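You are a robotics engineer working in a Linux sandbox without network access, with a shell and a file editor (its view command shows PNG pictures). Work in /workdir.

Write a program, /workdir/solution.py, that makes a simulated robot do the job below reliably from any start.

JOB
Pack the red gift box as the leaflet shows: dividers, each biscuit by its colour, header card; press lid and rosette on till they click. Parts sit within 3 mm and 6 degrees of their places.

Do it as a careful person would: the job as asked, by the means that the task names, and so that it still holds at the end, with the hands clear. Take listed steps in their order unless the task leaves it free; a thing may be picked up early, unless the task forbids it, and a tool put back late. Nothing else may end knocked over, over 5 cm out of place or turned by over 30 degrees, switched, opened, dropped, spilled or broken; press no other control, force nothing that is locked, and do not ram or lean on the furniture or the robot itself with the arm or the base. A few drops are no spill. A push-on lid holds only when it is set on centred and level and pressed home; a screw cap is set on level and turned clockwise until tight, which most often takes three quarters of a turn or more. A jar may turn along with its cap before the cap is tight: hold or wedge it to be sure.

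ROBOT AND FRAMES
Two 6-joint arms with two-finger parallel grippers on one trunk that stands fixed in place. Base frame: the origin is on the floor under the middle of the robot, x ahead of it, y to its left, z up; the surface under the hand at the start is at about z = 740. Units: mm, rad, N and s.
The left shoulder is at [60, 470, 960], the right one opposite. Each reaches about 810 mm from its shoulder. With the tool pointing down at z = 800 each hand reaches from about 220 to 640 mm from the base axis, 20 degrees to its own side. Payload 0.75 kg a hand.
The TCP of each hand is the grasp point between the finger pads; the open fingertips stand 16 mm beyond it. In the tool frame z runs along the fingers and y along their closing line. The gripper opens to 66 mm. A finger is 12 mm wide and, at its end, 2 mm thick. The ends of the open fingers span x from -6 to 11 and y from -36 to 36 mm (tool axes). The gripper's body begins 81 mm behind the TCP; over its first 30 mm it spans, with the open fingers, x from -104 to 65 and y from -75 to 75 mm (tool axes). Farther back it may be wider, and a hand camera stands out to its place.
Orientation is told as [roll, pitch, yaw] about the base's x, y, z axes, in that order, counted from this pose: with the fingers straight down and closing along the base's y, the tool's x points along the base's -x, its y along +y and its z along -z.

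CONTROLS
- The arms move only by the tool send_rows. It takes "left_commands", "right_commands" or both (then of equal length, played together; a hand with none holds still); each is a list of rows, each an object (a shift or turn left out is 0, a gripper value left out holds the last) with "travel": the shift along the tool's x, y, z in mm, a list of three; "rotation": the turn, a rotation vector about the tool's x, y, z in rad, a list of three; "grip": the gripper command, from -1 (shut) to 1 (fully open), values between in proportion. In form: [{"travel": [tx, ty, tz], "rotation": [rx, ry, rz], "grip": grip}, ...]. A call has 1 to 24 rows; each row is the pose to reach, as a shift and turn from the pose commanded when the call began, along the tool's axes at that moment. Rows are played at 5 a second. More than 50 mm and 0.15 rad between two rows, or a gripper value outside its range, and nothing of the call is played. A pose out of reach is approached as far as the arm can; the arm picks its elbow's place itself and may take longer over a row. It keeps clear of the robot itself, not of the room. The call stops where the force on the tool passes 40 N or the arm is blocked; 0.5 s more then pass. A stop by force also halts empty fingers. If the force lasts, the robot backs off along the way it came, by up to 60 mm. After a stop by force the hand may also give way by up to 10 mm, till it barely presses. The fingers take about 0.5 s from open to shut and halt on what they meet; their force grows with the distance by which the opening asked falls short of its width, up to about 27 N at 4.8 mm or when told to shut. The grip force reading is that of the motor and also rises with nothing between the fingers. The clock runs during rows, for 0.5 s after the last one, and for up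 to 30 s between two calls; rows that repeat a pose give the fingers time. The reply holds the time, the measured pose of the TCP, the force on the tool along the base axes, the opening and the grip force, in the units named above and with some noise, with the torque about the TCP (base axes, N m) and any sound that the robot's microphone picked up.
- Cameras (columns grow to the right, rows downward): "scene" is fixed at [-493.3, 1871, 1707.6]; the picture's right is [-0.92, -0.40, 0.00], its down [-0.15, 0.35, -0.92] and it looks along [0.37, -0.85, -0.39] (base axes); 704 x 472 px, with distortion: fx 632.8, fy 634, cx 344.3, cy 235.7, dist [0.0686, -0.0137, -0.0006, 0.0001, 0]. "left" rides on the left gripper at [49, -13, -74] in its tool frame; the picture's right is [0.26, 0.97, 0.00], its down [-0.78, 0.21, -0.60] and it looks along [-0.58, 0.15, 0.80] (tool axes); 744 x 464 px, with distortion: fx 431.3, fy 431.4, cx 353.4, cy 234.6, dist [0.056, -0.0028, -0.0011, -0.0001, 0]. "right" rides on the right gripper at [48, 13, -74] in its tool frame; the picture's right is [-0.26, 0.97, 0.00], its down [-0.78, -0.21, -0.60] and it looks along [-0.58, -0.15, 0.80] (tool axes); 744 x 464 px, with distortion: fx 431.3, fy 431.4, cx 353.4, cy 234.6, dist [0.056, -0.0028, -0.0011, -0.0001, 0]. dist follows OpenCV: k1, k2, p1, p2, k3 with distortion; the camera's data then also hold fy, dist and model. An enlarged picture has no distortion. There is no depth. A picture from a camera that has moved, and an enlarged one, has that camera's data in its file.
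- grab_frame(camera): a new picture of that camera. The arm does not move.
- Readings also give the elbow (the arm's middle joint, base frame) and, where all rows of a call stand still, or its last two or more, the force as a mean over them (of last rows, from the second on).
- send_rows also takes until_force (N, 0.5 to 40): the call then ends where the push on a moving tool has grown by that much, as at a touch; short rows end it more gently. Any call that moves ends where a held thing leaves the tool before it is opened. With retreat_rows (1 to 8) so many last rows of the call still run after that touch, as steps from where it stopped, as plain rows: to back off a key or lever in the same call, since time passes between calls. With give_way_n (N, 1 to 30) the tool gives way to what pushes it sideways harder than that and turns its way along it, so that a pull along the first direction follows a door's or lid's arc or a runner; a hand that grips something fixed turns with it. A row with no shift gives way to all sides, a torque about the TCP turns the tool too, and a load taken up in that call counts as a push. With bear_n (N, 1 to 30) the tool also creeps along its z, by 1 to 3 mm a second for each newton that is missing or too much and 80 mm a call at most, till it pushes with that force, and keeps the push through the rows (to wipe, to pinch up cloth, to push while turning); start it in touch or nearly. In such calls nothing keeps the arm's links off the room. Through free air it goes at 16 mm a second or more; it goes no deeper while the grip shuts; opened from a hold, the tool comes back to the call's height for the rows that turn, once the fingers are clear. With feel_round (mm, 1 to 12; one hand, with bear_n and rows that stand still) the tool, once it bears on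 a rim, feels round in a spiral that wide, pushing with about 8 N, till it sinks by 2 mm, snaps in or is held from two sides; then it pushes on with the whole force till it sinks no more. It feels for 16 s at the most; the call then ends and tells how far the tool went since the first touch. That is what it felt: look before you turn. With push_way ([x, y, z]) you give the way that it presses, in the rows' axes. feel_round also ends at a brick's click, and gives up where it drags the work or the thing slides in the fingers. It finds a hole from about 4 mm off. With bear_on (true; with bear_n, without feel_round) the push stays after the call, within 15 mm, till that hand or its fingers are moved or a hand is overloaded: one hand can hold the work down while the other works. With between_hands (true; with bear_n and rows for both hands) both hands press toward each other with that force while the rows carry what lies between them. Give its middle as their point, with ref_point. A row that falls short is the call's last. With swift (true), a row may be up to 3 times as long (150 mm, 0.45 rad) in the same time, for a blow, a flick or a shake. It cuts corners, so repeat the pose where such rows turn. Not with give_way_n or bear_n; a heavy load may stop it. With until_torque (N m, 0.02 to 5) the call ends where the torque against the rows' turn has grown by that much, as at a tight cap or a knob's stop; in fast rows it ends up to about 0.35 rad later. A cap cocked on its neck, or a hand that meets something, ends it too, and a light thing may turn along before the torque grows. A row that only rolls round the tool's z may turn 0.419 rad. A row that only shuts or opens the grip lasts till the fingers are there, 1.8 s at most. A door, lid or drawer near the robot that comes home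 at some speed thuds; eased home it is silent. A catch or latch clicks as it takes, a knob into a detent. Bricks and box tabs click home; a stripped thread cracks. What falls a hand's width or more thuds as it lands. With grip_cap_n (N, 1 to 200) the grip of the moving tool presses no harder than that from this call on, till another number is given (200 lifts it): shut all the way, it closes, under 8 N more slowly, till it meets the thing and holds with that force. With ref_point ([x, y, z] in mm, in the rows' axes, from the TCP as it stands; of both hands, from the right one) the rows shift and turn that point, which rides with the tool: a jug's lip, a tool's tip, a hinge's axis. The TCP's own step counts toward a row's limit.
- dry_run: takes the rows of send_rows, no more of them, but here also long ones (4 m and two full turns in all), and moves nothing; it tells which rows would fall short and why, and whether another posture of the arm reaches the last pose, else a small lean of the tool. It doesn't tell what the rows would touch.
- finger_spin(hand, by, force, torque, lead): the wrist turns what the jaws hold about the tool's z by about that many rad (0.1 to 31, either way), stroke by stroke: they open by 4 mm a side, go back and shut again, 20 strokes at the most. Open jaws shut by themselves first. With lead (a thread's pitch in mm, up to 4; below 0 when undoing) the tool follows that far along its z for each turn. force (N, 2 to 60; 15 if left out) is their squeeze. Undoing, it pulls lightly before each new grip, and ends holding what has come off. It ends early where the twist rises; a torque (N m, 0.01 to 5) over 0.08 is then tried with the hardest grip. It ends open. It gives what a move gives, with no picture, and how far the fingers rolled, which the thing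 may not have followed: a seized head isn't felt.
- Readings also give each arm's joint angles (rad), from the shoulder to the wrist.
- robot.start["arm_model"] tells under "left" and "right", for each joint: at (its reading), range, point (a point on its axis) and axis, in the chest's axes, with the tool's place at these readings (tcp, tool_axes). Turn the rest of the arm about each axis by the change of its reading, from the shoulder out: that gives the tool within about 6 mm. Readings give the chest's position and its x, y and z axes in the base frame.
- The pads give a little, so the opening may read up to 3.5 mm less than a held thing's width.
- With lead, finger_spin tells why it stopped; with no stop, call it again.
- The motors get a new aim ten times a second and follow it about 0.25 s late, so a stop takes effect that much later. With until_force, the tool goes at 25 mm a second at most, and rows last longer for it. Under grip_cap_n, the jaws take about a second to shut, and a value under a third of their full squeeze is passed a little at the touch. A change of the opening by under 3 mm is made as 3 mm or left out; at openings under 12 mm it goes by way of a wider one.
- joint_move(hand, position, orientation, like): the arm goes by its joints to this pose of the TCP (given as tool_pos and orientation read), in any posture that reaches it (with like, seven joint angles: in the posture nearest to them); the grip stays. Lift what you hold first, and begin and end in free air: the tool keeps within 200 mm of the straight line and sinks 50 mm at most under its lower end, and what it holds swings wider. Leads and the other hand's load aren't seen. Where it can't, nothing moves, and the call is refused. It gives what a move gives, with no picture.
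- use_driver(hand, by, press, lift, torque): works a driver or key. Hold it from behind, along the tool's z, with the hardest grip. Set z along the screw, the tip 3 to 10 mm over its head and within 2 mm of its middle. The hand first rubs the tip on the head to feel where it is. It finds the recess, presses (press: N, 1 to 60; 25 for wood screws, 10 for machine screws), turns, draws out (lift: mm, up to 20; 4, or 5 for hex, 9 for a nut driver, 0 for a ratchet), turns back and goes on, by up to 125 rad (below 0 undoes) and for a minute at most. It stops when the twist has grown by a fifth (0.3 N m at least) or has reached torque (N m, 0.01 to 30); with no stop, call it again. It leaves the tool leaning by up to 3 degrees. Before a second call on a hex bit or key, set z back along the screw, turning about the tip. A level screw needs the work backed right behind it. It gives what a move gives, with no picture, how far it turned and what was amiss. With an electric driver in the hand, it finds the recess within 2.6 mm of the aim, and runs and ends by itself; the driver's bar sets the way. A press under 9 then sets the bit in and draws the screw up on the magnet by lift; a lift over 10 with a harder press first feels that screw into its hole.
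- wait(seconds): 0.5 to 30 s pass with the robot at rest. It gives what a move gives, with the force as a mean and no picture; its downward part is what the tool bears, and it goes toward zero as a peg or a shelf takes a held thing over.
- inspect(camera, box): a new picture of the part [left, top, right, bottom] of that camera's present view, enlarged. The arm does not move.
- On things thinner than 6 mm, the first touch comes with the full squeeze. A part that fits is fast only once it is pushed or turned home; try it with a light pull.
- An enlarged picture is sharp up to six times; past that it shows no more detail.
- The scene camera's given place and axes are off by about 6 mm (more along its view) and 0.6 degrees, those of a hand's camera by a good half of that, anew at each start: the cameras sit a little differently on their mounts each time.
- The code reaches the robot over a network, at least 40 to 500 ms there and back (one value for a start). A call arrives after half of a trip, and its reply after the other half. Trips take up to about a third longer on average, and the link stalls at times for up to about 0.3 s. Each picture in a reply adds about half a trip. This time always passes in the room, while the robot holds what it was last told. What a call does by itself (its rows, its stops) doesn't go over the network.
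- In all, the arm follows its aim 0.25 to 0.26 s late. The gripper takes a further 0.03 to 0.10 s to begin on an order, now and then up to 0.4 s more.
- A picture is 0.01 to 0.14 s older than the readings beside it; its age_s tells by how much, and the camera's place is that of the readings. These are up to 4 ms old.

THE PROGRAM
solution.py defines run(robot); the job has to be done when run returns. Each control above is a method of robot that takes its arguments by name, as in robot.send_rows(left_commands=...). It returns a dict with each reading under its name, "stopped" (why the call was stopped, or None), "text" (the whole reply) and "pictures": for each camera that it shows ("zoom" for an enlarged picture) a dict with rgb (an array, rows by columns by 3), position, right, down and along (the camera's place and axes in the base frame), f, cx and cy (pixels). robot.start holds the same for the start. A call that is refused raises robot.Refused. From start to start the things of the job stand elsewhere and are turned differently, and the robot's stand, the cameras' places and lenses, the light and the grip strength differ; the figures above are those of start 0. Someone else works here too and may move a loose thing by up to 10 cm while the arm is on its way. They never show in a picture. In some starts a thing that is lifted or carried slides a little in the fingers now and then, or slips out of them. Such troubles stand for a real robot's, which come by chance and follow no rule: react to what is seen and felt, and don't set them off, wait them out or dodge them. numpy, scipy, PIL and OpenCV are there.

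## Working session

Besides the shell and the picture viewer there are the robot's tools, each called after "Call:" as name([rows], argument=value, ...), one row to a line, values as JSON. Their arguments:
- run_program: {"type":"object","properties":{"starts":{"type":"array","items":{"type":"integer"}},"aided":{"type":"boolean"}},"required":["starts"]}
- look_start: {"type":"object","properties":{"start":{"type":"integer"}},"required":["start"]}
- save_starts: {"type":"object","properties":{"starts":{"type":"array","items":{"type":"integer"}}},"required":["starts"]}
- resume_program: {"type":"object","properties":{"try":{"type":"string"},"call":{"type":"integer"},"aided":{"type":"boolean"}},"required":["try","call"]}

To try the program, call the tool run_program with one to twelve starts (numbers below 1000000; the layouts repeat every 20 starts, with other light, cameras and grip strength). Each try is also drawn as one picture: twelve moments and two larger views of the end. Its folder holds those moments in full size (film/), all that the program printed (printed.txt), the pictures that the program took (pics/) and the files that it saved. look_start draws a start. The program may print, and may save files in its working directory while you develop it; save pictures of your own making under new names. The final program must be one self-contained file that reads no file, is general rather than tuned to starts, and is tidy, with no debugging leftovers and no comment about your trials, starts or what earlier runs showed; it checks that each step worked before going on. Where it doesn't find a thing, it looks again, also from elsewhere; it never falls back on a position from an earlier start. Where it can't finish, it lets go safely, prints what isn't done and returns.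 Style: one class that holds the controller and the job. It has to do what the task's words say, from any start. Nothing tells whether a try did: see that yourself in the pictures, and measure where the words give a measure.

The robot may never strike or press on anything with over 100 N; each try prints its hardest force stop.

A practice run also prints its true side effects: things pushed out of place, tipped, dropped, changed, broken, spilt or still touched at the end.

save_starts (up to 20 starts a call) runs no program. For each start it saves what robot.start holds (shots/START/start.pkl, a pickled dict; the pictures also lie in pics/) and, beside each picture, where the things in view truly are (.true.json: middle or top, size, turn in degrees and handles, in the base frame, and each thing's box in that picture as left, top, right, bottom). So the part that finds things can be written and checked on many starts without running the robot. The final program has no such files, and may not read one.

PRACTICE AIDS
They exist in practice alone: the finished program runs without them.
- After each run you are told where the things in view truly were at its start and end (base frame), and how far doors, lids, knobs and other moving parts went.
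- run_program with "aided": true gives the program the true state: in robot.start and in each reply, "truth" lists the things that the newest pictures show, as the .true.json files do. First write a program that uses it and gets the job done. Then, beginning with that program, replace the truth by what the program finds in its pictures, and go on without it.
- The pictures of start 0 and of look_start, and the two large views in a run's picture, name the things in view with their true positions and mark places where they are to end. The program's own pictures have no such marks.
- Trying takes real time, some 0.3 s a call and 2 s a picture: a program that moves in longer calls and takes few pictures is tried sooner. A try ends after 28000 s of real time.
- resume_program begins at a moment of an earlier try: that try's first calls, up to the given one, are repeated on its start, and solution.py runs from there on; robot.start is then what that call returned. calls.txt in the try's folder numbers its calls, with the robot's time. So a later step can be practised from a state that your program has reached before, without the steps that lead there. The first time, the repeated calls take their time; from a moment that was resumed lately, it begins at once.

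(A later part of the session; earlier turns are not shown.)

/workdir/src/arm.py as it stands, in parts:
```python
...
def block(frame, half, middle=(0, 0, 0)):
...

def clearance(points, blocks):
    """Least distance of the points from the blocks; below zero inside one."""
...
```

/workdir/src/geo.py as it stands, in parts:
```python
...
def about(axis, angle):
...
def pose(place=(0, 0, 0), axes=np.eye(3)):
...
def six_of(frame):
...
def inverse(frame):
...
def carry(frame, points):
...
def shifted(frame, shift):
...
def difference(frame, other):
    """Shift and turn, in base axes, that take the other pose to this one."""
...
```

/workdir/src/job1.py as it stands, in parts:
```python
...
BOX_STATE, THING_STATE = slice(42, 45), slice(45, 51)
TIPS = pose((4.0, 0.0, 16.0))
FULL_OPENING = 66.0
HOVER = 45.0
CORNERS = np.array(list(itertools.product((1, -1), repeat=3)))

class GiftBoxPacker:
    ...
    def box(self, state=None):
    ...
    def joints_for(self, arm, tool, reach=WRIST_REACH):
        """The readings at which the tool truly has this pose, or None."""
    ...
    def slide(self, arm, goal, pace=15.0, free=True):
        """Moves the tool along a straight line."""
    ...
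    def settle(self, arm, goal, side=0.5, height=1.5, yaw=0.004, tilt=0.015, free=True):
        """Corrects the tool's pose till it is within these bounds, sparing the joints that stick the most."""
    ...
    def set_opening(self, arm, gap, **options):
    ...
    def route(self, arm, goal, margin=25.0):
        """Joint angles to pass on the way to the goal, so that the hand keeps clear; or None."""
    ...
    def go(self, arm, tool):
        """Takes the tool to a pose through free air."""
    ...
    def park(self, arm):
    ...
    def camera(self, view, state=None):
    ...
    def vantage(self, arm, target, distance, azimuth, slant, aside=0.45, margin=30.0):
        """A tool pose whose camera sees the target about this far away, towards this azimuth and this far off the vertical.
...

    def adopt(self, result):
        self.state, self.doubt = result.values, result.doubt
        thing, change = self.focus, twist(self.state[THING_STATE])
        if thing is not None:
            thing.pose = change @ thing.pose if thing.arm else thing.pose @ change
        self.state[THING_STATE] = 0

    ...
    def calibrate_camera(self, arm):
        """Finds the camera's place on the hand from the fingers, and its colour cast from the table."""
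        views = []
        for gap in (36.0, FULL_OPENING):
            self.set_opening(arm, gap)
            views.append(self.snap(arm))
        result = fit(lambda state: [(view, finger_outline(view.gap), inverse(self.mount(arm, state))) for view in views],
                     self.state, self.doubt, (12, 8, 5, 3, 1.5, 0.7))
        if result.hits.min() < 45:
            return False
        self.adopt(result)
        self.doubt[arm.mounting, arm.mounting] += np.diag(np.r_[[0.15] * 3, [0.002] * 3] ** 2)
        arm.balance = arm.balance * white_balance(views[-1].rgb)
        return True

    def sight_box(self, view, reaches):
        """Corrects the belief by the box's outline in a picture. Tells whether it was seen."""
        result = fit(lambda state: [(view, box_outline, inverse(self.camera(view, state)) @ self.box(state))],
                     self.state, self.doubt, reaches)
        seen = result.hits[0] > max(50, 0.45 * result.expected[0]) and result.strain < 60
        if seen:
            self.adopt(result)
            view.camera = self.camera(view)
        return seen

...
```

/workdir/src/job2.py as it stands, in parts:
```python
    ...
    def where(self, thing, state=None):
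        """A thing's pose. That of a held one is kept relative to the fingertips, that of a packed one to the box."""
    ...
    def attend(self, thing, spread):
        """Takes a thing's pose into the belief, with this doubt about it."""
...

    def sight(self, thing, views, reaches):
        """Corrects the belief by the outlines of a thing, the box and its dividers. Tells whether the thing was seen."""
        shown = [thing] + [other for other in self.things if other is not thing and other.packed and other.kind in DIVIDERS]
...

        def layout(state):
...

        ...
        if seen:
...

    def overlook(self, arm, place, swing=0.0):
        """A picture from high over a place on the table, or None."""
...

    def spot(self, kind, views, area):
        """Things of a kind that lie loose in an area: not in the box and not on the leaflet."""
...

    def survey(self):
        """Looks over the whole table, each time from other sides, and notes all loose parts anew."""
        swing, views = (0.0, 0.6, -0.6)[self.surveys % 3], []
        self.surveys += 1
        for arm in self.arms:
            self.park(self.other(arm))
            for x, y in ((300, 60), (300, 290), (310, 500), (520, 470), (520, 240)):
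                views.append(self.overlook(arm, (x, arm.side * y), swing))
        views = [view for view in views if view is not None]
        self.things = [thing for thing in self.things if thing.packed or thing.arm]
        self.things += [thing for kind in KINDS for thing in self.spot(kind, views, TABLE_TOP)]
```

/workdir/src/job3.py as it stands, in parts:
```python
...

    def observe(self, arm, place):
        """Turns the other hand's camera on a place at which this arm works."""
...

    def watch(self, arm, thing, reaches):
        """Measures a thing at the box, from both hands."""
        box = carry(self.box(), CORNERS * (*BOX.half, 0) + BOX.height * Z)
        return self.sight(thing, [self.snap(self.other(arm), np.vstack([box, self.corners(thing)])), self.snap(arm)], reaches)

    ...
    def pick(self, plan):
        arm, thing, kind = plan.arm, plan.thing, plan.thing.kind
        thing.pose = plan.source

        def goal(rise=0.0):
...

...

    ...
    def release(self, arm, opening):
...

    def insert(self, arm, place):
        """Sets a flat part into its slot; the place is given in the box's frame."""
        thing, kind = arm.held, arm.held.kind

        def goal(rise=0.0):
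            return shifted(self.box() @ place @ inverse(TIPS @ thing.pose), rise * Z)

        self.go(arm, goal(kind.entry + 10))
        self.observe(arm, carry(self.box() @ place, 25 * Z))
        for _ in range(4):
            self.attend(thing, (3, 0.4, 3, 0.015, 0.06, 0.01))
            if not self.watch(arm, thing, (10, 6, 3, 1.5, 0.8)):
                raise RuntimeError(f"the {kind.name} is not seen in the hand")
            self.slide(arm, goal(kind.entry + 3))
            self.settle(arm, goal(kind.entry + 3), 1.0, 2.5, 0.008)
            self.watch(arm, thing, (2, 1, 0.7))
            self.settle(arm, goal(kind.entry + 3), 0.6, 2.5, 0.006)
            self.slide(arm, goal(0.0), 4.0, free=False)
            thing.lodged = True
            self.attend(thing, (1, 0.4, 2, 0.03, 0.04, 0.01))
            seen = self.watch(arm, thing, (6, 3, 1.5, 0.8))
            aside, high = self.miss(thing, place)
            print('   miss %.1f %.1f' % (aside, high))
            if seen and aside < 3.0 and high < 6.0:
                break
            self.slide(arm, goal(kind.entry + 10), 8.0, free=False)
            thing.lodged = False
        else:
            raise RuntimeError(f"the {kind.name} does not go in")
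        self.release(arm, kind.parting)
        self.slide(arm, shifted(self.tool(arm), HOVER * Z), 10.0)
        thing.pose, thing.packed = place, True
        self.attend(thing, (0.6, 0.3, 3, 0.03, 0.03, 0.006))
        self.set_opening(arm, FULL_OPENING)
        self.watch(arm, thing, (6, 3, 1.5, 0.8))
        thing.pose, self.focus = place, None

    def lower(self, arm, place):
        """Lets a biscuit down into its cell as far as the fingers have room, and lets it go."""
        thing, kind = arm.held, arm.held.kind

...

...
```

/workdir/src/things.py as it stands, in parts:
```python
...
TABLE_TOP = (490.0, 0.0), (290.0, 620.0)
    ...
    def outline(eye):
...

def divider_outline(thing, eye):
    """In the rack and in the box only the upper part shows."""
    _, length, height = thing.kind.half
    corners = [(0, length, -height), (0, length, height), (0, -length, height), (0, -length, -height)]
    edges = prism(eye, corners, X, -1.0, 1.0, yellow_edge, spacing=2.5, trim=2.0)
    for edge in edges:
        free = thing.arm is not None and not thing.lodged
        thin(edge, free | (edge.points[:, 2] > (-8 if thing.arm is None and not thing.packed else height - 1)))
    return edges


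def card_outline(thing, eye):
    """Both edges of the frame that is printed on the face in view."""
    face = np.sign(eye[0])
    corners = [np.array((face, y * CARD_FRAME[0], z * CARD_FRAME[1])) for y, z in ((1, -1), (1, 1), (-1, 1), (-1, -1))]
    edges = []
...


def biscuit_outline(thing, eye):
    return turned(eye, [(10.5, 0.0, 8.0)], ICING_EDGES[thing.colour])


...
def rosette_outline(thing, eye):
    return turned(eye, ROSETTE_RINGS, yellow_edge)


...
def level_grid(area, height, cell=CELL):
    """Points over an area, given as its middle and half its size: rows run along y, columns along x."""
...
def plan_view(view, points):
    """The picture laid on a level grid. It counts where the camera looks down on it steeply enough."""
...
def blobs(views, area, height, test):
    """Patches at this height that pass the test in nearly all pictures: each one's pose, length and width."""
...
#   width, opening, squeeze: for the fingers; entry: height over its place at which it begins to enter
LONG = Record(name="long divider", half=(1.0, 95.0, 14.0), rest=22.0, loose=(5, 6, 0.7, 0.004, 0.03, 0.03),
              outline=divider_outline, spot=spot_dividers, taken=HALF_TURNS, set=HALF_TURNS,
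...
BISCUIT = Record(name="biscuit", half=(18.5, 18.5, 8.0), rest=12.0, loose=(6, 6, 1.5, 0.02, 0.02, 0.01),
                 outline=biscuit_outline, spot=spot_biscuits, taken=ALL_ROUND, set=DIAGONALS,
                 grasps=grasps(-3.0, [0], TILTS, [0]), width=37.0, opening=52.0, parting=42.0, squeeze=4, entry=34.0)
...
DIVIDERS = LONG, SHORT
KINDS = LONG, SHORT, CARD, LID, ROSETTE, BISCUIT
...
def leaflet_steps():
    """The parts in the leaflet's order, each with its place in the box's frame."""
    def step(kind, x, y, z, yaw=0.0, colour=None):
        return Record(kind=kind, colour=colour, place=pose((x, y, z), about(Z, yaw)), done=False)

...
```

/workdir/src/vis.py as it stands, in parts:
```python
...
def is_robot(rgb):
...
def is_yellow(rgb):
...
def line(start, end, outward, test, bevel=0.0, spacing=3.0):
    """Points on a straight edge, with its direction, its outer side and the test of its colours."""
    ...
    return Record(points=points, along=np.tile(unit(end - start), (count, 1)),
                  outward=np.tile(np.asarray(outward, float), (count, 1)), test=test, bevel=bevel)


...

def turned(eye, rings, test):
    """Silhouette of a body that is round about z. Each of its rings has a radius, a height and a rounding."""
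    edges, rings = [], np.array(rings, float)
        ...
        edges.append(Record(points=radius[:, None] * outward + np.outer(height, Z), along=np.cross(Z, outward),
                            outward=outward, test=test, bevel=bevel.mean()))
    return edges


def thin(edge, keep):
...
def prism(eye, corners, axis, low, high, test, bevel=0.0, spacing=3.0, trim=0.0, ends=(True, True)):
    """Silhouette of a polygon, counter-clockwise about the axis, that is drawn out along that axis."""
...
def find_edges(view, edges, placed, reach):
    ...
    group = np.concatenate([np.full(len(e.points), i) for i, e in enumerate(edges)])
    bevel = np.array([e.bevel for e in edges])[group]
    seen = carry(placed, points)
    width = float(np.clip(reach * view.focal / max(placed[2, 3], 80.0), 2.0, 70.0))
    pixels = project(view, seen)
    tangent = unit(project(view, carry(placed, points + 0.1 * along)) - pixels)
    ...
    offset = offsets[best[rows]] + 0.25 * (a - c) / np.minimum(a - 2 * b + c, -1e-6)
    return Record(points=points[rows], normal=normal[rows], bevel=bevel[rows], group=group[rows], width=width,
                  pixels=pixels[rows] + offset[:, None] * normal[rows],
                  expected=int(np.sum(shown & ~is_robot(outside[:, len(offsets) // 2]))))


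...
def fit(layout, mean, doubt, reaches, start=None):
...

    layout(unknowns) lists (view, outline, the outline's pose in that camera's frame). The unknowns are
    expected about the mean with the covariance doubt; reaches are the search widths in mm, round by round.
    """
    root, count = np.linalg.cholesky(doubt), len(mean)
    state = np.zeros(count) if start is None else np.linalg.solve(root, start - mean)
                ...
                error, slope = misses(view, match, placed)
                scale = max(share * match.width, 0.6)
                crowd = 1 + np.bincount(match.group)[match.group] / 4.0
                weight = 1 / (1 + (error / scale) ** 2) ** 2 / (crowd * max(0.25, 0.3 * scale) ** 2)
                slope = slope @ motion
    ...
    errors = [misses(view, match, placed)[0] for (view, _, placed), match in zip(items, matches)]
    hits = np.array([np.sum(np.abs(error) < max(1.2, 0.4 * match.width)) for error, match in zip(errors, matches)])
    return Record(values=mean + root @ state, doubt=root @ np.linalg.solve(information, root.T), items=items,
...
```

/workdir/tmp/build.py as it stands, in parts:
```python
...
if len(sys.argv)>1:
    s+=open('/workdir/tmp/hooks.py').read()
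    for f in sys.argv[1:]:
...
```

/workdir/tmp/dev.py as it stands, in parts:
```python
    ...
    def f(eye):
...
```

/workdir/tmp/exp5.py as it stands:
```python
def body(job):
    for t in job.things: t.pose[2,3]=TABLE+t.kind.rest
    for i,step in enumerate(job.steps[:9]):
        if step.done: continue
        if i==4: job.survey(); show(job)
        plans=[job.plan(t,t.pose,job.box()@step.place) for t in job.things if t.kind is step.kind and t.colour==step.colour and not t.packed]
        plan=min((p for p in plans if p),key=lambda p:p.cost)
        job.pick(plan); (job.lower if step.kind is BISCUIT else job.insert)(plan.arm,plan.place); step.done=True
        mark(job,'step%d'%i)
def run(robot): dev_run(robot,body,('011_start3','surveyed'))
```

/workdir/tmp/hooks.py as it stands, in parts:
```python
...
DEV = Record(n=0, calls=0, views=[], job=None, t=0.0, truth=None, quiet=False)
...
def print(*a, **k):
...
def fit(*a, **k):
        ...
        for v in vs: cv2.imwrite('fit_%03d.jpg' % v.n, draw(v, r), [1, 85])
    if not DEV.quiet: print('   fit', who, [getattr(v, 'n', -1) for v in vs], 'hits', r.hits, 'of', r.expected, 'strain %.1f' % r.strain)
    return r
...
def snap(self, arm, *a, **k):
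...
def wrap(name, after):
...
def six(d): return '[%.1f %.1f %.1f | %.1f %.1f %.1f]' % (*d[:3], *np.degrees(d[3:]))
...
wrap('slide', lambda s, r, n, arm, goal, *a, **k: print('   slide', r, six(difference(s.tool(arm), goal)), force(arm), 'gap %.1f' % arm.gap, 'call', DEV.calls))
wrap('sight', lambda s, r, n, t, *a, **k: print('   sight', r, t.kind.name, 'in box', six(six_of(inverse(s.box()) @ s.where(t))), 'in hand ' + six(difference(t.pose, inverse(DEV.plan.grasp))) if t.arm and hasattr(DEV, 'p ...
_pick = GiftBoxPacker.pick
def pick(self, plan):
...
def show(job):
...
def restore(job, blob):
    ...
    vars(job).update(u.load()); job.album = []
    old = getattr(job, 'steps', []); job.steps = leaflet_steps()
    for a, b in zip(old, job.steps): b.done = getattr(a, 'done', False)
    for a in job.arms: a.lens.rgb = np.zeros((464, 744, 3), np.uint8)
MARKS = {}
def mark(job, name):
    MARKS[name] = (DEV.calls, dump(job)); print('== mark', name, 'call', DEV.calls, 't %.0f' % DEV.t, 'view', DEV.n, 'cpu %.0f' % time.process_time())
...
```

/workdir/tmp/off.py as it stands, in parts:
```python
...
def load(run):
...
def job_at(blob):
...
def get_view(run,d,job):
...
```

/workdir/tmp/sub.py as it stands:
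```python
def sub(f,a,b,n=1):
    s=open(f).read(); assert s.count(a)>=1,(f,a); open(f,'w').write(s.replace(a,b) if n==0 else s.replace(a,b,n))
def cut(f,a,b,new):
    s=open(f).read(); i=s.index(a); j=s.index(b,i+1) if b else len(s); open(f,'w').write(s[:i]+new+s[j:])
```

```bash
cd /workdir; python - <<'E'
exec(open('tmp/sub.py').read())
sub('src/vis.py','''outward=np.tile(np.asarray(outward, float), (count, 1)), test=test, bevel=bevel)''','''outward=np.tile(np.asarray(outward, float), (count, 1)), test=test, bevel=bevel, rough=0.0)''')
sub('src/vis.py','''def turned(eye, rings, test):
    """Silhouette of a body that is round about z. Each of its rings has a radius, a height and a rounding."""''','''def turned(eye, rings, test, rough=0.0):
    """Silhouette of a body that is round about z, give or take rough mm. Each ring has a radius, a height and a rounding."""''')
sub('src/vis.py','test=test, bevel=bevel.mean()))','test=test, bevel=bevel.mean(), rough=rough))')
sub('src/vis.py','''    bevel = np.array([e.bevel for e in edges])[group]
''','''    bevel, rough = np.array([(e.bevel, e.rough) for e in edges])[group].T
''')
sub('src/vis.py','''    width = float(np.clip(reach * view.focal / max(placed[2, 3], 80.0), 2.0, 70.0))
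''','''    scale = view.focal / max(np.median(np.r_[seen[:, 2], placed[2, 3]]), 60.0)
    width = float(np.clip(scale * max(reach, 2.5 * rough.max(initial=0)), 2.0, 70.0))
''')
sub('src/vis.py','''                  pixels=pixels[rows] + offset[:, None] * normal[rows],
''','''                  pixels=pixels[rows] + offset[:, None] * normal[rows], rough=scale * rough[rows],
''')
sub('src/vis.py','''                scale = max(share * match.width, 0.6)
''','''                scale = np.maximum(max(share * match.width, 0.6), 2 * match.rough)
''')
sub('src/vis.py','''(crowd * max(0.25, 0.3 * scale) ** 2)''','''(crowd * np.maximum(0.25, 0.3 * scale) ** 2)''')
sub('src/vis.py','''    hits = np.array([np.sum(np.abs(error) < max(1.2, 0.4 * match.width)) for error, match in zip(errors, matches)])''',
'''    hits = np.array([np.sum(np.abs(error) < max(1.2, 0.4 * match.width) + match.rough) for error, match in zip(errors, matches)])''')
sub('src/things.py','ICING_EDGES[thing.colour])','ICING_EDGES[thing.colour], 0.7)')
sub('src/things.py','ROSETTE_RINGS, yellow_edge)','ROSETTE_RINGS, yellow_edge, 0.8)')
cut('src/things.py','def divider_outline','def card_outline','''def divider_outline(thing, eye):
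    """In the rack only the upper part shows, in the box only the top. From its own plane, the top's end is its end."""
    _, length, height = thing.kind.half
    corners = [(0, length, -height), (0, length, height), (0, -length, height), (0, -length, -height)]
    edges = prism(eye, corners, X, -1.0, 1.0, yellow_edge, spacing=2.5, trim=2.0)
    edgewise = abs(eye[0]) < 0.25 * np.linalg.norm(eye)
    lowest = height - 1 if thing.packed or thing.lodged or edgewise else -height - 1 if thing.arm else -8
    for edge in edges:
        thin(edge, edge.points[:, 2] > lowest)
    if edgewise and not thing.packed:
        edges += [line((-0.6, end, height), (0.6, end, height), np.sign(end) * Y, yellow_edge, spacing=0.3) for end in (length, -length)]
    return edges


''')
sub('src/job1.py','''    def adopt(self''','''    def loosen_box(self):
        """The box has some play between its blocks, so a touch may move it."""
        self.doubt[BOX_STATE, BOX_STATE] += np.diag(np.square((1.0, 1.0, 0.006)))

    def adopt(self''')
cut('src/job3.py','    def observe','    def watch','''    def observe(self, arm, frame):
        """Turns the other hand's camera on a face of a flat part that will have this pose."""
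        other, place = self.other(arm), carry(frame, 25 * Z)
        facing = frame[:3, 0] * np.sign(frame[:3, 0] @ (place - other.base[:3, 3]))
        tool = self.vantage(other, place, 220, np.arctan2(facing[1], facing[0]), 0.9, 0.33)
        if tool is None:
            raise RuntimeError(f"the {other.name} hand finds no place to watch from")
        if np.max(np.abs(difference(tool, self.tool(other)) * (1, 1, 1, 200, 200, 200))) > 35:
            self.go(other, tool)

''')
cut('src/job3.py','    def insert','    def lower','''    def insert(self, arm, place):
        """Sets a flat part into its slot; the place is given in the box's frame."""
        thing, kind = arm.held, arm.held.kind

        def goal(rise=0.0):
            return shifted(self.box() @ place @ inverse(TIPS @ thing.pose), rise * Z)

        def sinks(*rises):
            """Tells whether the part goes down to the last of these heights, upright and level."""
            for rise in rises:
                if not self.slide(arm, goal(rise), 2.5, free=False) or difference(self.tool(arm), goal(rise))[2] > 8:
                    return False
            self.loosen_box()
            self.attend(thing, (1, 0.4, 1.5, 0.02, 0.04, 0.01))
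            seen = self.watch(arm, thing, (8, 4, 2, 1))
            error = difference(self.where(thing), shifted(self.box() @ place, rises[-1] * Z))
            print('   sinks', rises[-1], seen, six(error))
            return seen and np.linalg.norm(error[:2]) < 2.5 and error[2] < 6 and np.linalg.norm(error[3:]) < 0.035

        self.go(arm, goal(kind.entry + 12))
        self.observe(arm, self.box() @ place)
        for _ in range(8):
            thing.lodged = False
            self.attend(thing, (3, 0.4, 3, 0.015, 0.06, 0.01))
            if not self.watch(arm, thing, (14, 10, 6, 3, 1.5, 0.8)):
                raise RuntimeError(f"the {kind.name} is not seen in the hand")
            self.slide(arm, goal(kind.entry + 3), 6.0)
            self.settle(arm, goal(kind.entry + 3), 1.0, 2.5, 0.008)
            self.watch(arm, thing, (2, 1, 0.7))
            self.settle(arm, goal(kind.entry + 3), 0.6, 2.5, 0.006)
            if sinks(kind.entry - 3, kind.entry - 7, kind.entry - 14):
                thing.lodged = True
                if sinks(8, 0):
                    break
            self.slide(arm, goal(kind.entry + 12), 6.0, free=False)
            self.loosen_box()
        else:
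            raise RuntimeError(f"the {kind.name} does not go in")
        self.release(arm, kind.parting)
        self.slide(arm, shifted(self.tool(arm), HOVER * Z), 10.0)
        thing.pose, thing.packed = place, True
        self.attend(thing, (0.6, 0.3, 3, 0.03, 0.03, 0.006))
        self.loosen_box()
        self.set_opening(arm, FULL_OPENING)
        self.watch(arm, thing, (6, 3, 1.5, 0.8))
        thing.pose, self.focus = place, None

''')
sub('tmp/hooks.py',"if not DEV.quiet: print('   fit', who, [getattr(v, 'n', -1) for v in vs], 'hits', r.hits, 'of', r.expected, 'strain %.1f' % r.strain)",
"DEV.fit = 'v%s %d/%d rest %d/%d s%.0f' % (getattr(vs[0], 'n', -1), r.hits[:len(vs)].sum(), r.expected[:len(vs)].sum(), r.hits[len(vs):].sum(), r.expected[len(vs):].sum(), r.strain)\n    if not DEV.quiet and not who.startswith('sight<'): print('   fit', who, DEV.fit)")
sub('tmp/hooks.py',"print('   sight', r, t.kind.name, 'in box',","print('   sight', r, DEV.fit, 'in box',")
E
python tmp/build.py tmp/exp5.py
```

```text
1476 lines
```

Call:
resume_program(try="011_start3", call=59)

```text
start 3: the program ran to its end; ended at 255 s after 109 calls; force stops 0; side effects: gift long is still touched; picture: runs/019_start3/film.png
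truly, at the start (base frame, mm): long divider middle [364.0, -350.0, 762.0], turned -90.0 degrees; long divider middle [396.0, -350.0, 762.0], turned -90.0 degrees; short divider middle [268.0, -350.0, 762.0], turned -90.0 degrees; short divider middle [300.0, -350.0, 762.0], turned -90.0 degrees; short divider middle [332.0, -350.0, 762.0], turned -90.0 degrees; iced biscuit middle [381.0, 205.0, 752.0], turned -128.0 degrees; iced biscuit middle [339.0, 63.0, 752.0], turned -33.0 degrees; iced biscuit middle [326.0, 128.0, 752.0], turned -16.0 degrees; iced biscuit middle [303.0, 262.0, 752.0], turned 45.0 degrees; iced biscuit middle [394.0, 142.0, 752.0], turned 37.0 degrees; iced biscuit middle [369.0, 270.0, 752.0], turned 174.0 degrees; iced biscuit middle [316.0, 193.0, 752.0], turned -35.0 degrees; iced biscuit middle [457.0, 152.0, 752.0], turned -82.0 degrees; iced biscuit middle [448.0, 216.0, 752.0], turned 138.0 degrees; iced biscuit middle [403.0, 72.0, 752.0], turned -102.0 degrees; iced biscuit middle [469.0, 84.0, 752.0], turned -110.0 degrees
truly, at the end (base frame, mm): long divider middle [466.0, -132.0, 803.0], turned -90.0 degrees; long divider middle [396.0, -350.0, 762.0], turned -90.0 degrees; short divider middle [268.0, -350.0, 762.0], turned -90.0 degrees; short divider middle [300.0, -350.0, 762.0], turned -90.0 degrees; short divider middle [332.0, -350.0, 762.0], turned -90.0 degrees; iced biscuit middle [381.0, 205.0, 752.0], turned -128.0 degrees; iced biscuit middle [339.0, 63.0, 752.0], turned -33.0 degrees; iced biscuit middle [326.0, 128.0, 752.0], turned -16.0 degrees; iced biscuit middle [303.0, 262.0, 752.0], turned 45.0 degrees; iced biscuit middle [394.0, 142.0, 752.0], turned 37.0 degrees; iced biscuit middle [369.0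, 270.0, 752.0], turned 174.0 degrees; iced biscuit middle [316.0, 193.0, 752.0], turned -35.0 degrees; iced biscuit middle [457.0, 152.0, 752.0], turned -82.0 degrees; iced biscuit middle [448.0, 216.0, 752.0], turned 138.0 degrees; iced biscuit middle [403.0, 72.0, 752.0], turned -102.0 degrees; iced biscuit middle [469.0, 84.0, 752.0], turned -110.0 degrees
EXC RuntimeError('the long divider does not go in')
```

```bash
cd /workdir; grep -v 'settle\|slide\|fit' runs/019_start3/dev.txt | cut -c1-160
```

```text
PICK long divider None right cost 1.0 at [ 365.75 -347.75] offset 24.0 tilt 0.00 call 59 view 0
   sight True v0 23/38 rest 23/30 s6 in box [-77.0 -225.2 22.2 | 0.0 -0.0 0.1] 
   sight True v1 116/177 rest 112/148 s7 in box [25.0 -0.4 65.3 | -0.1 -0.9 -0.2] in hand [0.3 -0.4 1.1 | 1.1 0.0 0.1]
   sight True v3 119/175 rest 98/144 s3 in box [23.3 0.2 56.8 | 0.1 -0.3 -0.2] in hand [-0.0 -0.4 1.2 | 1.4 -0.0 0.1]
   sight True v5 107/177 rest 78/127 s6 in box [25.1 0.9 44.2 | -3.3 -0.8 -0.2] in hand [0.0 -0.5 -0.1 | 1.9 3.5 0.3]
   sinks 20.0 True [1.3 0.9 6.2 | -3.3 -0.8 -0.2]
   sight True v7 125/175 rest 103/145 s0 in box [25.4 -1.8 58.5 | -0.4 0.4 0.0] in hand [-0.0 -0.5 -0.6 | 1.9 3.8 0.1]
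   sight True v9 120/172 rest 97/143 s3 in box [24.6 -0.0 54.9 | -0.1 -0.1 -0.1] in hand [-0.1 -0.5 -0.6 | 1.9 3.8 0.1]
   sight True v11 108/174 rest 77/127 s5 in box [25.3 0.5 43.4 | -3.9 -1.0 -0.3] in hand [-0.2 -0.5 -2.3 | 2.5 7.9 0.3]
   sinks 20.0 True [1.4 0.5 5.4 | -3.9 -1.0 -0.3]
   sight True v13 121/176 rest 112/152 s1 in box [23.2 -1.6 60.6 | -0.6 0.5 -0.0] in hand [-0.3 -0.5 -2.7 | 2.2 8.2 0.1]
   sight True v15 121/177 rest 99/145 s2 in box [23.4 -0.5 54.7 | 0.1 0.1 0.0] in hand [-0.3 -0.5 -2.6 | 2.1 8.2 0.1]
   sight True v17 100/172 rest 84/132 s7 in box [25.1 1.1 42.9 | -4.3 -0.1 -0.0] in hand [-0.6 -0.4 -4.4 | 1.9 12.6 0.3]
   sinks 20.0 True [1.2 1.1 4.9 | -4.3 -0.1 -0.0]
   sight True v19 124/174 rest 111/155 s1 in box [23.5 -0.6 58.9 | -0.5 0.2 -0.1] in hand [-0.6 -0.4 -4.5 | 1.8 12.7 0.4]
   sight True v21 125/175 rest 103/149 s2 in box [24.2 -0.4 55.3 | -0.1 0.2 0.0] in hand [-0.7 -0.3 -4.6 | 1.7 12.7 0.4]
   sight True v23 115/178 rest 87/136 s6 in box [25.1 1.8 44.4 | -3.6 0.5 -0.4] in hand [-1.1 -0.0 -6.1 | 0.8 16.7 0.9]
   sinks 20.0 True [1.3 1.8 6.4 | -3.6 0.5 -0.4]
   sight True v25 122/174 rest 121/161 s4 in box [24.2 0.1 61.7 | -0.2 0.1 -0.2] in hand [-1.2 -0.0 -6.4 | 0.9 16.9 0.7]
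   sight True v27 126/176 rest 108/157 s6 in box [23.8 -0.0 56.1 | -0.1 -0.0 -0.1] in hand [-1.3 -0.0 -6.3 | 0.7 16.9 0.7]
   sight True v29 117/175 rest 99/135 s13 in box [23.8 1.2 42.2 | -5.2 1.8 0.5] in hand [-2.0 0.3 -8.6 | -1.0 22.1 0.6]
   sinks 20.0 True [-0.1 1.2 4.2 | -5.2 1.8 0.5]
   sight True v31 109/175 rest 120/161 s1 in box [24.4 1.4 60.9 | -0.1 -0.0 0.2] in hand [-2.1 0.3 -8.7 | -0.9 22.2 0.5]
   sight True v33 102/175 rest 114/158 s3 in box [24.4 1.0 57.0 | -0.2 0.1 0.2] in hand [-2.2 0.3 -8.6 | -1.1 22.1 0.5]
   sight True v35 114/174 rest 97/136 s9 in box [24.8 1.1 41.3 | -5.6 0.6 -0.1] in hand [-3.1 0.3 -10.5 | -1.6 28.0 0.5]
   sinks 20.0 True [0.9 1.1 3.3 | -5.6 0.6 -0.1]
   sight True v37 93/176 rest 126/168 s2 in box [24.0 0.4 61.8 | -0.5 -0.3 0.0] in hand [-3.2 0.3 -10.7 | -1.3 28.4 0.5]
   sight True v39 94/175 rest 106/159 s1 in box [23.3 -0.6 53.9 | -0.2 -0.1 0.2] in hand [-3.3 0.3 -10.6 | -1.4 28.3 0.5]
   sight True v41 104/186 rest 110/162 s7 in box [24.1 0.9 41.8 | -5.5 0.4 0.1] in hand [-4.3 0.1 -12.2 | -1.9 33.8 0.4]
   sinks 20.0 True [0.2 0.9 3.8 | -5.5 0.4 0.1]
   sight True v43 107/176 rest 128/183 s3 in box [23.5 0.1 62.2 | -0.4 -0.6 -0.5] in hand [-4.2 -0.1 -12.0 | -1.1 34.2 0.5]
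   sight True v45 92/176 rest 113/174 s2 in box [23.9 0.5 53.9 | 0.1 -0.3 -0.3] in hand [-4.4 -0.1 -11.9 | -0.9 34.1 0.5]
   sight True v47 99/181 rest 116/166 s6 in box [24.1 0.7 42.9 | -4.7 0.5 0.2] in hand [-5.6 0.1 -13.8 | -1.7 38.8 0.6]
   sinks 20.0 True [0.2 0.7 4.9 | -4.7 0.6 0.2]
  dev_run:1461
  body:1473
  insert:1329
 RuntimeError('the long divider does not go in')
calls 168 views 49 cpu 16
```

```bash
cd /workdir; python - <<'E'
exec(open('tmp/sub.py').read())
cut('src/things.py','def divider_outline','def card_outline','''def divider_outline(thing, eye):
    """In the rack only the upper part shows; in the box, or from the divider's own plane, only the top."""
    _, length, height = thing.kind.half
    corners = [(0, length, -height), (0, length, height), (0, -length, height), (0, -length, -height)]
    edges = prism(eye, corners, X, -1.0, 1.0, yellow_edge, spacing=2.5, trim=2.0)
    edgewise = abs(eye[0]) < 0.25 * np.linalg.norm(eye)
    lowest = height - 1 if thing.packed or thing.lodged or edgewise else -height - 1 if thing.arm else -8
    for edge in edges:
        thin(edge, edge.points[:, 2] > lowest)
    return edges


''')
sub('src/vis.py','''    return Record(points=points[rows], normal=normal[rows], bevel=bevel[rows], group=group[rows], width=width,
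''','''    facing = np.column_stack([np.ones(len(points)), np.minimum(outward ** 2, 1)])
    return Record(points=points[rows], normal=normal[rows], bevel=bevel[rows], group=group[rows], width=width,
''')
sub('src/vis.py','''                  expected=int(np.sum(shown & ~is_robot(outside[:, len(offsets) // 2]))))''',
'''                  facing=facing[rows], expected=(shown & ~is_robot(outside[:, len(offsets) // 2])) @ facing)''')
sub('src/vis.py','''np.array([np.sum(np.abs(error) < max(1.2, 0.4 * match.width) + match.rough) for error, match in zip(errors, matches)])''',
'''np.array([(np.abs(error) < max(1.2, 0.4 * match.width) + match.rough) @ match.facing
                     for error, match in zip(errors, matches)])''')
sub('src/vis.py','''round by round.
''','''round by round.
    For each outline the result counts the points expected and hit: all of them, and those that face x, y and z.
''')
sub('src/job1.py','result.hits.min() < 45','result.hits[:, 0].min() < 45')
sub('src/job1.py','result.hits[0] > max(50, 0.45 * result.expected[0])','result.hits[0, 0] > max(50, 0.45 * result.expected[0, 0])')
cut('src/job2.py','    def sight(self','    def overlook','''    def sight(self, thing, views, reaches, guesses=()):
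        """Corrects the belief by the outlines of a thing, the box and its dividers. Tells whether the thing was seen.

        The guesses are changes of the thing's pose that are tried where it is not seen as expected.
        """
        shown = [thing] + [other for other in self.things if other is not thing and other.packed and other.kind in DIVIDERS]

        def layout(state):
            frames = [self.where(other, state) for other in shown] + [self.box(state)]
            cameras = [inverse(self.camera(view, state)) for view in views]
            return [(view, outline, into @ frame) for outline, frame in zip(outlines, frames) for view, into in zip(views, cameras)]

        for guess in (np.zeros(6), *guesses):
            self.state[THING_STATE] = guess
            outlines = [self.outline(other) for other in shown] + [box_outline]
            result = fit(layout, self.state, self.doubt, reaches)
            hits, expected = result.hits[:len(views)].sum(0), result.expected[:len(views)].sum(0)
            if hits[0] >= max(15, 0.45 * expected[0]) and np.all(hits >= 0.35 * expected - 1.5) and result.strain < 70:
                self.adopt(result)
                return True
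        self.state[THING_STATE] = 0
        return False

''')
sub('src/job3.py','''    def watch(self, arm, thing, reaches):''','''    def watch(self, arm, thing, reaches, guesses=()):''')
sub('src/job3.py','''        return self.sight(thing, [self.snap(self.other(arm), np.vstack([box, self.corners(thing)])), self.snap(arm)], reaches)''',
'''        views = [self.snap(self.other(arm), np.vstack([box, self.corners(thing)])), self.snap(arm)]
        return self.sight(thing, views, reaches, guesses)''')
sub('src/job3.py','(14, 10, 6, 3, 1.5, 0.8))','(10, 6, 3, 1.5, 0.8), SLIPS)')
sub('src/job1.py','CORNERS =','''SLIPS = sorted((np.array([along, 0, out, 0, pitch, 0]) for along in (0, 14, -14, 28, -28) for out in (0, 8)
                for pitch in (0, 0.15, -0.15, 0.3, -0.3)), key=lambda slip: np.abs(slip) @ (1, 0, 2, 0, 90, 0))[1:]
CORNERS =''')
sub('src/things.py','loose=(5, 6, 0.7, 0.004, 0.03, 0.03)','loose=(5, 1, 0.7, 0.004, 0.015, 0.03)')
sub('tmp/hooks.py',"r.hits[:len(vs)].sum(), r.expected[:len(vs)].sum(), r.hits[len(vs):].sum(), r.expected[len(vs):].sum(), r.strain)","r.hits[:len(vs),0].sum(), r.expected[:len(vs),0].sum(), r.hits[len(vs):,0].sum(), r.expected[len(vs):,0].sum(), r.strain) + ' %d%%' % (100*np.min((r.hits[:len(vs)].sum(0)+1.5)/(r.expected[:len(vs)].sum(0)+1e-3)))")
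E
python tmp/build.py tmp/exp5.py
```

```text
1486 lines
```

Call:
resume_program(try="011_start3", call=59)

```text
start 3: the program ran to its end; ended at 393 s after 169 calls; force stops 0; side effects: none; picture: runs/020_start3/film.png
truly, at the start (base frame, mm): long divider middle [364.0, -350.0, 762.0], turned -90.0 degrees; long divider middle [396.0, -350.0, 762.0], turned -90.0 degrees; short divider middle [268.0, -350.0, 762.0], turned -90.0 degrees; short divider middle [300.0, -350.0, 762.0], turned -90.0 degrees; short divider middle [332.0, -350.0, 762.0], turned -90.0 degrees; iced biscuit middle [381.0, 205.0, 752.0], turned -128.0 degrees; iced biscuit middle [339.0, 63.0, 752.0], turned -33.0 degrees; iced biscuit middle [326.0, 128.0, 752.0], turned -16.0 degrees; iced biscuit middle [303.0, 262.0, 752.0], turned 45.0 degrees; iced biscuit middle [394.0, 142.0, 752.0], turned 37.0 degrees; iced biscuit middle [369.0, 270.0, 752.0], turned 174.0 degrees; iced biscuit middle [316.0, 193.0, 752.0], turned -35.0 degrees; iced biscuit middle [457.0, 152.0, 752.0], turned -82.0 degrees; iced biscuit middle [448.0, 216.0, 752.0], turned 138.0 degrees; iced biscuit middle [403.0, 72.0, 752.0], turned -102.0 degrees; iced biscuit middle [469.0, 84.0, 752.0], turned -110.0 degrees
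truly, at the end (base frame, mm): long divider middle [465.0, -104.0, 758.0], turned -89.0 degrees; long divider middle [417.0, -104.0, 758.0], turned -89.0 degrees; short divider middle [268.0, -350.0, 762.0], turned -90.0 degrees; short divider middle [441.0, -56.0, 758.0], turned -179.0 degrees; short divider middle [441.0, -104.0, 758.0], turned -180.0 degrees; iced biscuit middle [381.0, 205.0, 752.0], turned -128.0 degrees; iced biscuit middle [339.0, 63.0, 752.0], turned -33.0 degrees; iced biscuit middle [326.0, 128.0, 752.0], turned -16.0 degrees; iced biscuit middle [303.0, 262.0, 752.0], turned 45.0 degrees; iced biscuit middle [394.0, 142.0, 752.0], turned 37.0 degrees; iced biscuit middle [369.0, 270.0, 752.0], turned 174.0 degrees; iced biscuit middle [316.0, 193.0, 752.0], turned -35.0 degrees; iced biscuit middle [457.0, 152.0, 752.0], turned -82.0 degrees; iced biscuit middle [448.0, 216.0, 752.0], turned 138.0 degrees; iced biscuit middle [403.0, 72.0, 752.0], turned -102.0 degrees; iced biscuit middle [469.0, 84.0, 752.0], turned -110.0 degrees
EXC ValueError('min() iterable argument is empty')
```

```bash
cd /workdir; grep -v 'settle\|slide\|fit' runs/020_start3/dev.txt | awk '/PICK biscuit/{b=1} b||/sinks|PICK|False|Error|mark/' | cut -c1-160
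```

```text
PICK long divider None right cost 1.0 at [ 365.75 -347.75] offset 24.0 tilt 0.00 call 59 view 0
   sinks 20.0 True [0.1 0.2 1.2 | 0.1 0.2 -0.4]
   sinks 0 True [-0.4 0.3 3.6 | 0.6 -0.3 -0.4]
== mark step0 call 92 t 165 view 11 cpu 5
PICK long divider None right cost 0.8 at [ 396.5  -347.75] offset 24.0 tilt 0.00 call 92 view 11
   sinks 20.0 True [0.3 -0.1 0.1 | 0.6 -1.9 -0.1]
   sinks 20.0 True [0.2 -0.7 0.2 | 0.4 -1.4 0.1]
   sinks 0 True [0.1 0.6 3.0 | 0.3 -0.4 -0.1]
== mark step1 call 142 t 241 view 28 cpu 11
PICK short divider None right cost 0.9 at [ 302.75 -348.5 ] offset 0.0 tilt 0.00 call 142 view 28
   sinks 20.0 True [-0.0 -0.3 -0.1 | -0.2 0.1 -0.1]
   sinks 0 True [0.2 0.4 1.9 | 0.1 0.2 0.1]
== mark step2 call 173 t 294 view 39 cpu 15
PICK short divider None right cost 0.8 at [ 334.25 -348.5 ] offset 0.0 tilt 0.00 call 173 view 39
   sinks 20.0 True [0.1 -0.1 -1.0 | -0.5 0.2 -0.1]
   sinks 0 True [0.5 -1.1 -0.1 | -0.0 1.2 -0.3]
== mark step3 call 206 t 346 view 50 cpu 19
 ValueError('min() iterable argument is empty')
```

```bash
cd /workdir; sed -n '/step0/,/step1/p' runs/020_start3/dev.txt | sed -n '14,30p' | cut -c1-150; sed -n '/step3/,$p' runs/020_start3/dev.txt | cut -c1-420;  python tmp/mg.py 2 744 020_start3 v50 v55 
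```

```text
   slide True [1.3 1.1 2.0 | 0.1 -0.1 0.1] [-2. -2. -1.] gap 1.1 call 116
   slide True [0.1 0.5 0.4 | 0.2 -0.0 0.2] [5. 6. 0.] gap 1.1 call 117
   slide True [0.3 0.7 0.6 | 0.3 -0.2 -0.0] [8. 9. 0.] gap 1.1 call 118
   sight True v16 97/109 rest 121/149 s14 61% in box [-23.6 -0.1 38.1 | 0.6 -1.9 -0.1] in hand [2.5 -0.2 -1.2 | 1.4 0.5 0.3]
   sinks 20.0 True [0.3 -0.1 0.1 | 0.6 -1.9 -0.1]
   slide True [-0.6 -0.8 -2.4 | -0.1 0.2 -0.0] [-7. -7. -3.] gap 1.1 call 121
   sight True v18 84/111 rest 94/163 s6 74% in box [-23.5 -0.2 61.9 | -0.4 0.3 -0.2] in hand [1.7 -0.1 -1.5 | 1.1 0.7 0.4]
   slide True [2.3 2.0 2.0 | 0.3 -0.2 0.1] [8. 8. 0.] gap 1.1 call 124
   settle 1 True [-0.3 0.1 2.2 | -0.4 0.3 0.1]
   sight True v20 82/109 rest 91/161 s4 72% in box [-24.6 0.6 57.4 | -0.3 0.6 0.2] in hand [1.7 -0.0 -1.6 | 0.8 0.7 0.3]
   settle 1 True [-0.5 -0.1 0.9 | -0.5 0.6 0.2]
   slide True [1.1 1.1 2.6 | 0.1 -0.1 0.2] [7. 8. 0.] gap 1.1 call 129
   slide True [0.2 0.4 0.6 | 0.1 0.0 0.2] [ 0.  0. -2.] gap 1.1 call 130
   slide True [-0.6 0.0 0.6 | 0.1 -0.1 -0.0] [5. 6. 0.] gap 1.1 call 131
   sight True v22 100/112 rest 119/149 s5 61% in box [-23.7 -0.7 38.2 | 0.3 -1.4 0.1] in hand [2.4 -0.3 -1.2 | 1.9 0.4 0.3]
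   sinks 20.0 True [0.2 -0.7 0.2 | 0.4 -1.4 0.1]
   slide True [0.2 -0.4 1.2 | 0.1 0.0 -0.1] [ 4.  4. -1.] gap 1.1 call 134
== mark step3 call 206 t 346 view 50 cpu 19
   fit sight_box<overlook v50 49/54 rest 0/0 s1 91%
   fit sight_box<overlook v51 0/0 rest 0/0 s0 150000%
   fit sight_box<overlook v52 0/0 rest 0/0 s0 150000%
   fit sight_box<overlook v53 0/0 rest 0/0 s0 150000%
   fit sight_box<overlook v54 0/0 rest 0/0 s0 150000%
   fit sight_box<overlook v55 62/63 rest 0/0 s2 100%
   fit sight_box<overlook v56 84/98 rest 0/0 s2 85%
   fit sight_box<overlook v57 9/12 rest 0/0 s1 49%
   fit sight_box<overlook v58 0/0 rest 0/0 s0 150000%
   fit sight_box<overlook v59 67/85 rest 0/0 s6 79%
box [ 443.15 -102.27] leaflet [154.91 -29.37] -0
long (419 -102 0) long (467 -102 0) short(443 -102 -90) short(443 -55 -90) card(285 -102 0) lid(512 -394 1) roset(286 -484 0) pink(396 146 0) brown(472 86 0) brown(460 152 0) pink(440 283 0) green(450 216 0) brown(383 204 0) pink(342 66 0) green(372 272 0) green(329 132 0) white(316 199 0) white(404 78 0) white(304 265 0)
  dev_run:1471
  body:1482
 ValueError('min() iterable argument is empty')
calls 228 views 60 cpu 26
```

```bash
cd /workdir; cat > tmp/t.py <<'E'
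exec(open('/workdir/tmp/off.py').read())
run='020_start3'; V,M=load(run); job=job_at(V[59]['state'])
vs=[get_view(run,d,job) for d in V[50:60]]
area=((290,-350),(60,100)); pts=level_grid(area,33.0)
print([ (np.round(f[:2,3]),round(l),round(w)) for f,l,w in blobs(vs,area,33.0,is_yellow)])
o=[]
for v in vs:
    rgb,c=plan_view(v,pts)
    if c.any():
        im=rgb*(0.4+0.6*c[...,None]); im[is_yellow(rgb)&c]=(0,255,0); o.append(cv2.resize(np.clip(im,0,255).astype(np.uint8)[:,:,::-1],None,fx=3,fy=3,interpolation=0)); print(v.n,end=' ')
cv2.imwrite('tmp/a.jpg',np.hstack(o))
E
python tmp/t.py
```

```text
[(array([ 324., -308.]), 3, 3), (array([ 328., -328.]), 3, 3), (array([ 331., -346.]), 3, 3), (array([ 324., -378.]), 14, 3), (array([ 270., -351.]), 143, 10)]
56 57 
```

View /workdir/tmp/a.jpg

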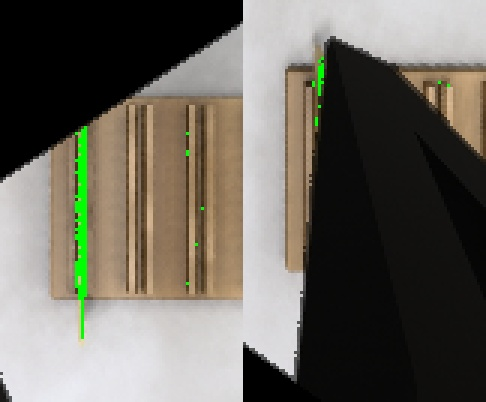

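```bash
cd /workdir; python - <<'E'
exec(open('tmp/sub.py').read())
cut('src/job2.py','    def survey',None,'''    def survey(self):
        """Looks over the whole table, each time from other sides, and notes the loose parts anew."""
        swing, views = (0.0, 0.35, -0.35, 0.7, -0.7)[self.surveys % 5], []
        self.surveys += 1
        for arm in self.arms:
            self.park(self.other(arm))
            self.set_opening(arm, FULL_OPENING, grip_cap_n=200)
            for x, y in ((300, 60), (280, 230), (280, 400), (360, 520), (540, 470), (520, 240)):
                views.append(self.overlook(arm, (x, arm.side * y), swing))
        views, found = [view for view in views if view is not None], []
        kept = [thing for thing in self.things if thing.packed]
        for thing in [*(thing for kind in KINDS for thing in self.spot(kind, views, TABLE_TOP)), *self.things]:
            others = [block(other.pose, other.kind.half) for other in found]
            if not thing.packed and clearance(thing.pose[None, :3, 3], others) > 12:
                found.append(thing)
        self.things, self.focus = kept + found, None
''')
sub('src/job2.py','''        if tool is None:
            return None
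        self.go(arm, tool)
        view = self.snap(arm)
        self.sight_box''','''        if tool is None or self.route(arm, self.joints_for(arm, tool)) is None:
            return None
        self.go(arm, tool)
        view = self.snap(arm)
        self.sight_box''')
sub('src/job3.py','''            error = difference(self.where(thing), shifted(self.box() @ place, rises[-1] * Z))
            print('   sinks', rises[-1], seen, six(error))
            return seen and np.linalg.norm(error[:2]) < 2.5 and error[2] < 6 and np.linalg.norm(error[3:]) < 0.035
''','''            error = six_of(inverse(shifted(self.box() @ place, rises[-1] * Z)) @ self.where(thing))
            print('   sinks', rises[-1], seen, six(error))
            return seen and np.all(np.abs(error) < (2.2, 2.5, 6.0, 0.03, 0.08, 0.025))
''')
sub('src/things.py','about(Z, yaw)), done=False)','about(Z, yaw)), thing=None)')
sub('src/job3.py','''        thing.pose = plan.source
''','''        thing.pose, thing.lodged, thing.packed = plan.source, thing.packed, False
''')
open('src/job4.py','w').write('''
    # ------------------------------------------------------------ the job

    def choose(self, step):
        """The easiest plan that takes a loose part to the step's place, or else a part of the way; or None."""
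        used, target = [other.thing for other in self.steps], self.box() @ step.place
        things = [thing for thing in self.things if thing.kind is step.kind and thing.colour == step.colour
                  and not any(thing is other for other in used)]
        plans = [self.plan(thing, self.where(thing), target) for thing in things]
        return min(filter(None, plans), key=lambda plan: plan.cost, default=None)

    def accomplish(self, step):
        for _ in range(4):
            plan = self.choose(step)
            if plan is None:
                self.survey()
                continue
            self.pick(plan)
            (self.lower if step.kind is BISCUIT else self.insert)(plan.arm, plan.place)
            step.thing = plan.thing
            return
        raise RuntimeError(f"no {step.kind.name} was found within reach")
''')
sub('tmp/hooks.py',"""    old = getattr(job, 'steps', []); job.steps = leaflet_steps()
    for a, b in zip(old, job.steps): b.done = getattr(a, 'done', False)
""","""    old = getattr(job, 'steps', []); job.steps = leaflet_steps()
    for a, b in zip(old, job.steps):
        b.thing = getattr(a, 'thing', None)
        if getattr(a, 'done', False): b.thing = min((t for t in job.things if t.packed and t.kind is b.kind), key=lambda t: np.linalg.norm((t.pose - b.place)[:3, 3]))
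""")
sub('tmp/hooks.py',"MARKS = {}","""wrap('survey', lambda s, r, n: show(s))
def steps(job, upto=99):
    for i, step in enumerate(job.steps[:upto]):
        if step.thing is None: job.accomplish(step); mark(job, 'step%d' % i)
MARKS = {}""")
sub('tmp/hooks.py',"if not DEV.quiet and not who.startswith('sight<')","if not DEV.quiet and not who.startswith('sight<') and not who.endswith('overlook')")
E
echo "def run(robot): dev_run(robot,lambda j: steps(j,17),('020_start3','step3'))" > tmp/exp5.py; python tmp/build.py tmp/exp5.py
```

```text
1510 lines
```

Call:
resume_program(try="020_start3", call=206)

```text
start 3: the program ran to its end; ended at 819 s after 259 calls; force stops 0; side effects: none; picture: runs/021_start3/film.png
truly, at the start (base frame, mm): long divider middle [364.0, -350.0, 762.0], turned -90.0 degrees; long divider middle [396.0, -350.0, 762.0], turned -90.0 degrees; short divider middle [268.0, -350.0, 762.0], turned -90.0 degrees; short divider middle [300.0, -350.0, 762.0], turned -90.0 degrees; short divider middle [332.0, -350.0, 762.0], turned -90.0 degrees; iced biscuit middle [381.0, 205.0, 752.0], turned -128.0 degrees; iced biscuit middle [339.0, 63.0, 752.0], turned -33.0 degrees; iced biscuit middle [326.0, 128.0, 752.0], turned -16.0 degrees; iced biscuit middle [303.0, 262.0, 752.0], turned 45.0 degrees; iced biscuit middle [394.0, 142.0, 752.0], turned 37.0 degrees; iced biscuit middle [369.0, 270.0, 752.0], turned 174.0 degrees; iced biscuit middle [316.0, 193.0, 752.0], turned -35.0 degrees; iced biscuit middle [457.0, 152.0, 752.0], turned -82.0 degrees; iced biscuit middle [448.0, 216.0, 752.0], turned 138.0 degrees; iced biscuit middle [403.0, 72.0, 752.0], turned -102.0 degrees; iced biscuit middle [469.0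, 84.0, 752.0], turned -110.0 degrees
truly, at the end (base frame, mm): long divider middle [465.0, -105.0, 758.0], turned -90.0 degrees; long divider middle [417.0, -105.0, 758.0], turned -90.0 degrees; short divider middle [441.0, -153.0, 758.0], turned -180.0 degrees; short divider middle [441.0, -57.0, 758.0], turned -180.0 degrees; short divider middle [441.0, -105.0, 758.0], turned -180.0 degrees; iced biscuit middle [394.0, -35.0, 752.0], turned -128.0 degrees; iced biscuit middle [392.0, -82.0, 752.0], turned -48.0 degrees; iced biscuit middle [395.0, -130.0, 752.0], turned 61.0 degrees; iced biscuit middle [303.0, 262.0, 752.0], turned 45.0 degrees; iced biscuit middle [394.0, 142.0, 752.0], turned 37.0 degrees; iced biscuit middle [369.0, 270.0, 752.0], turned 174.0 degrees; iced biscuit middle [316.0, 193.0, 752.0], turned -35.0 degrees; iced biscuit middle [457.0, 152.0, 752.0], turned -82.0 degrees; iced biscuit middle [448.0, 216.0, 752.0], turned 138.0 degrees; iced biscuit middle [403.0, 72.0, 752.0], turned -102.0 degrees; iced biscuit middle [469.0, 84.0, 752.0], turned -110.0 degrees
EXC RuntimeError('no biscuit was found within reach')
```

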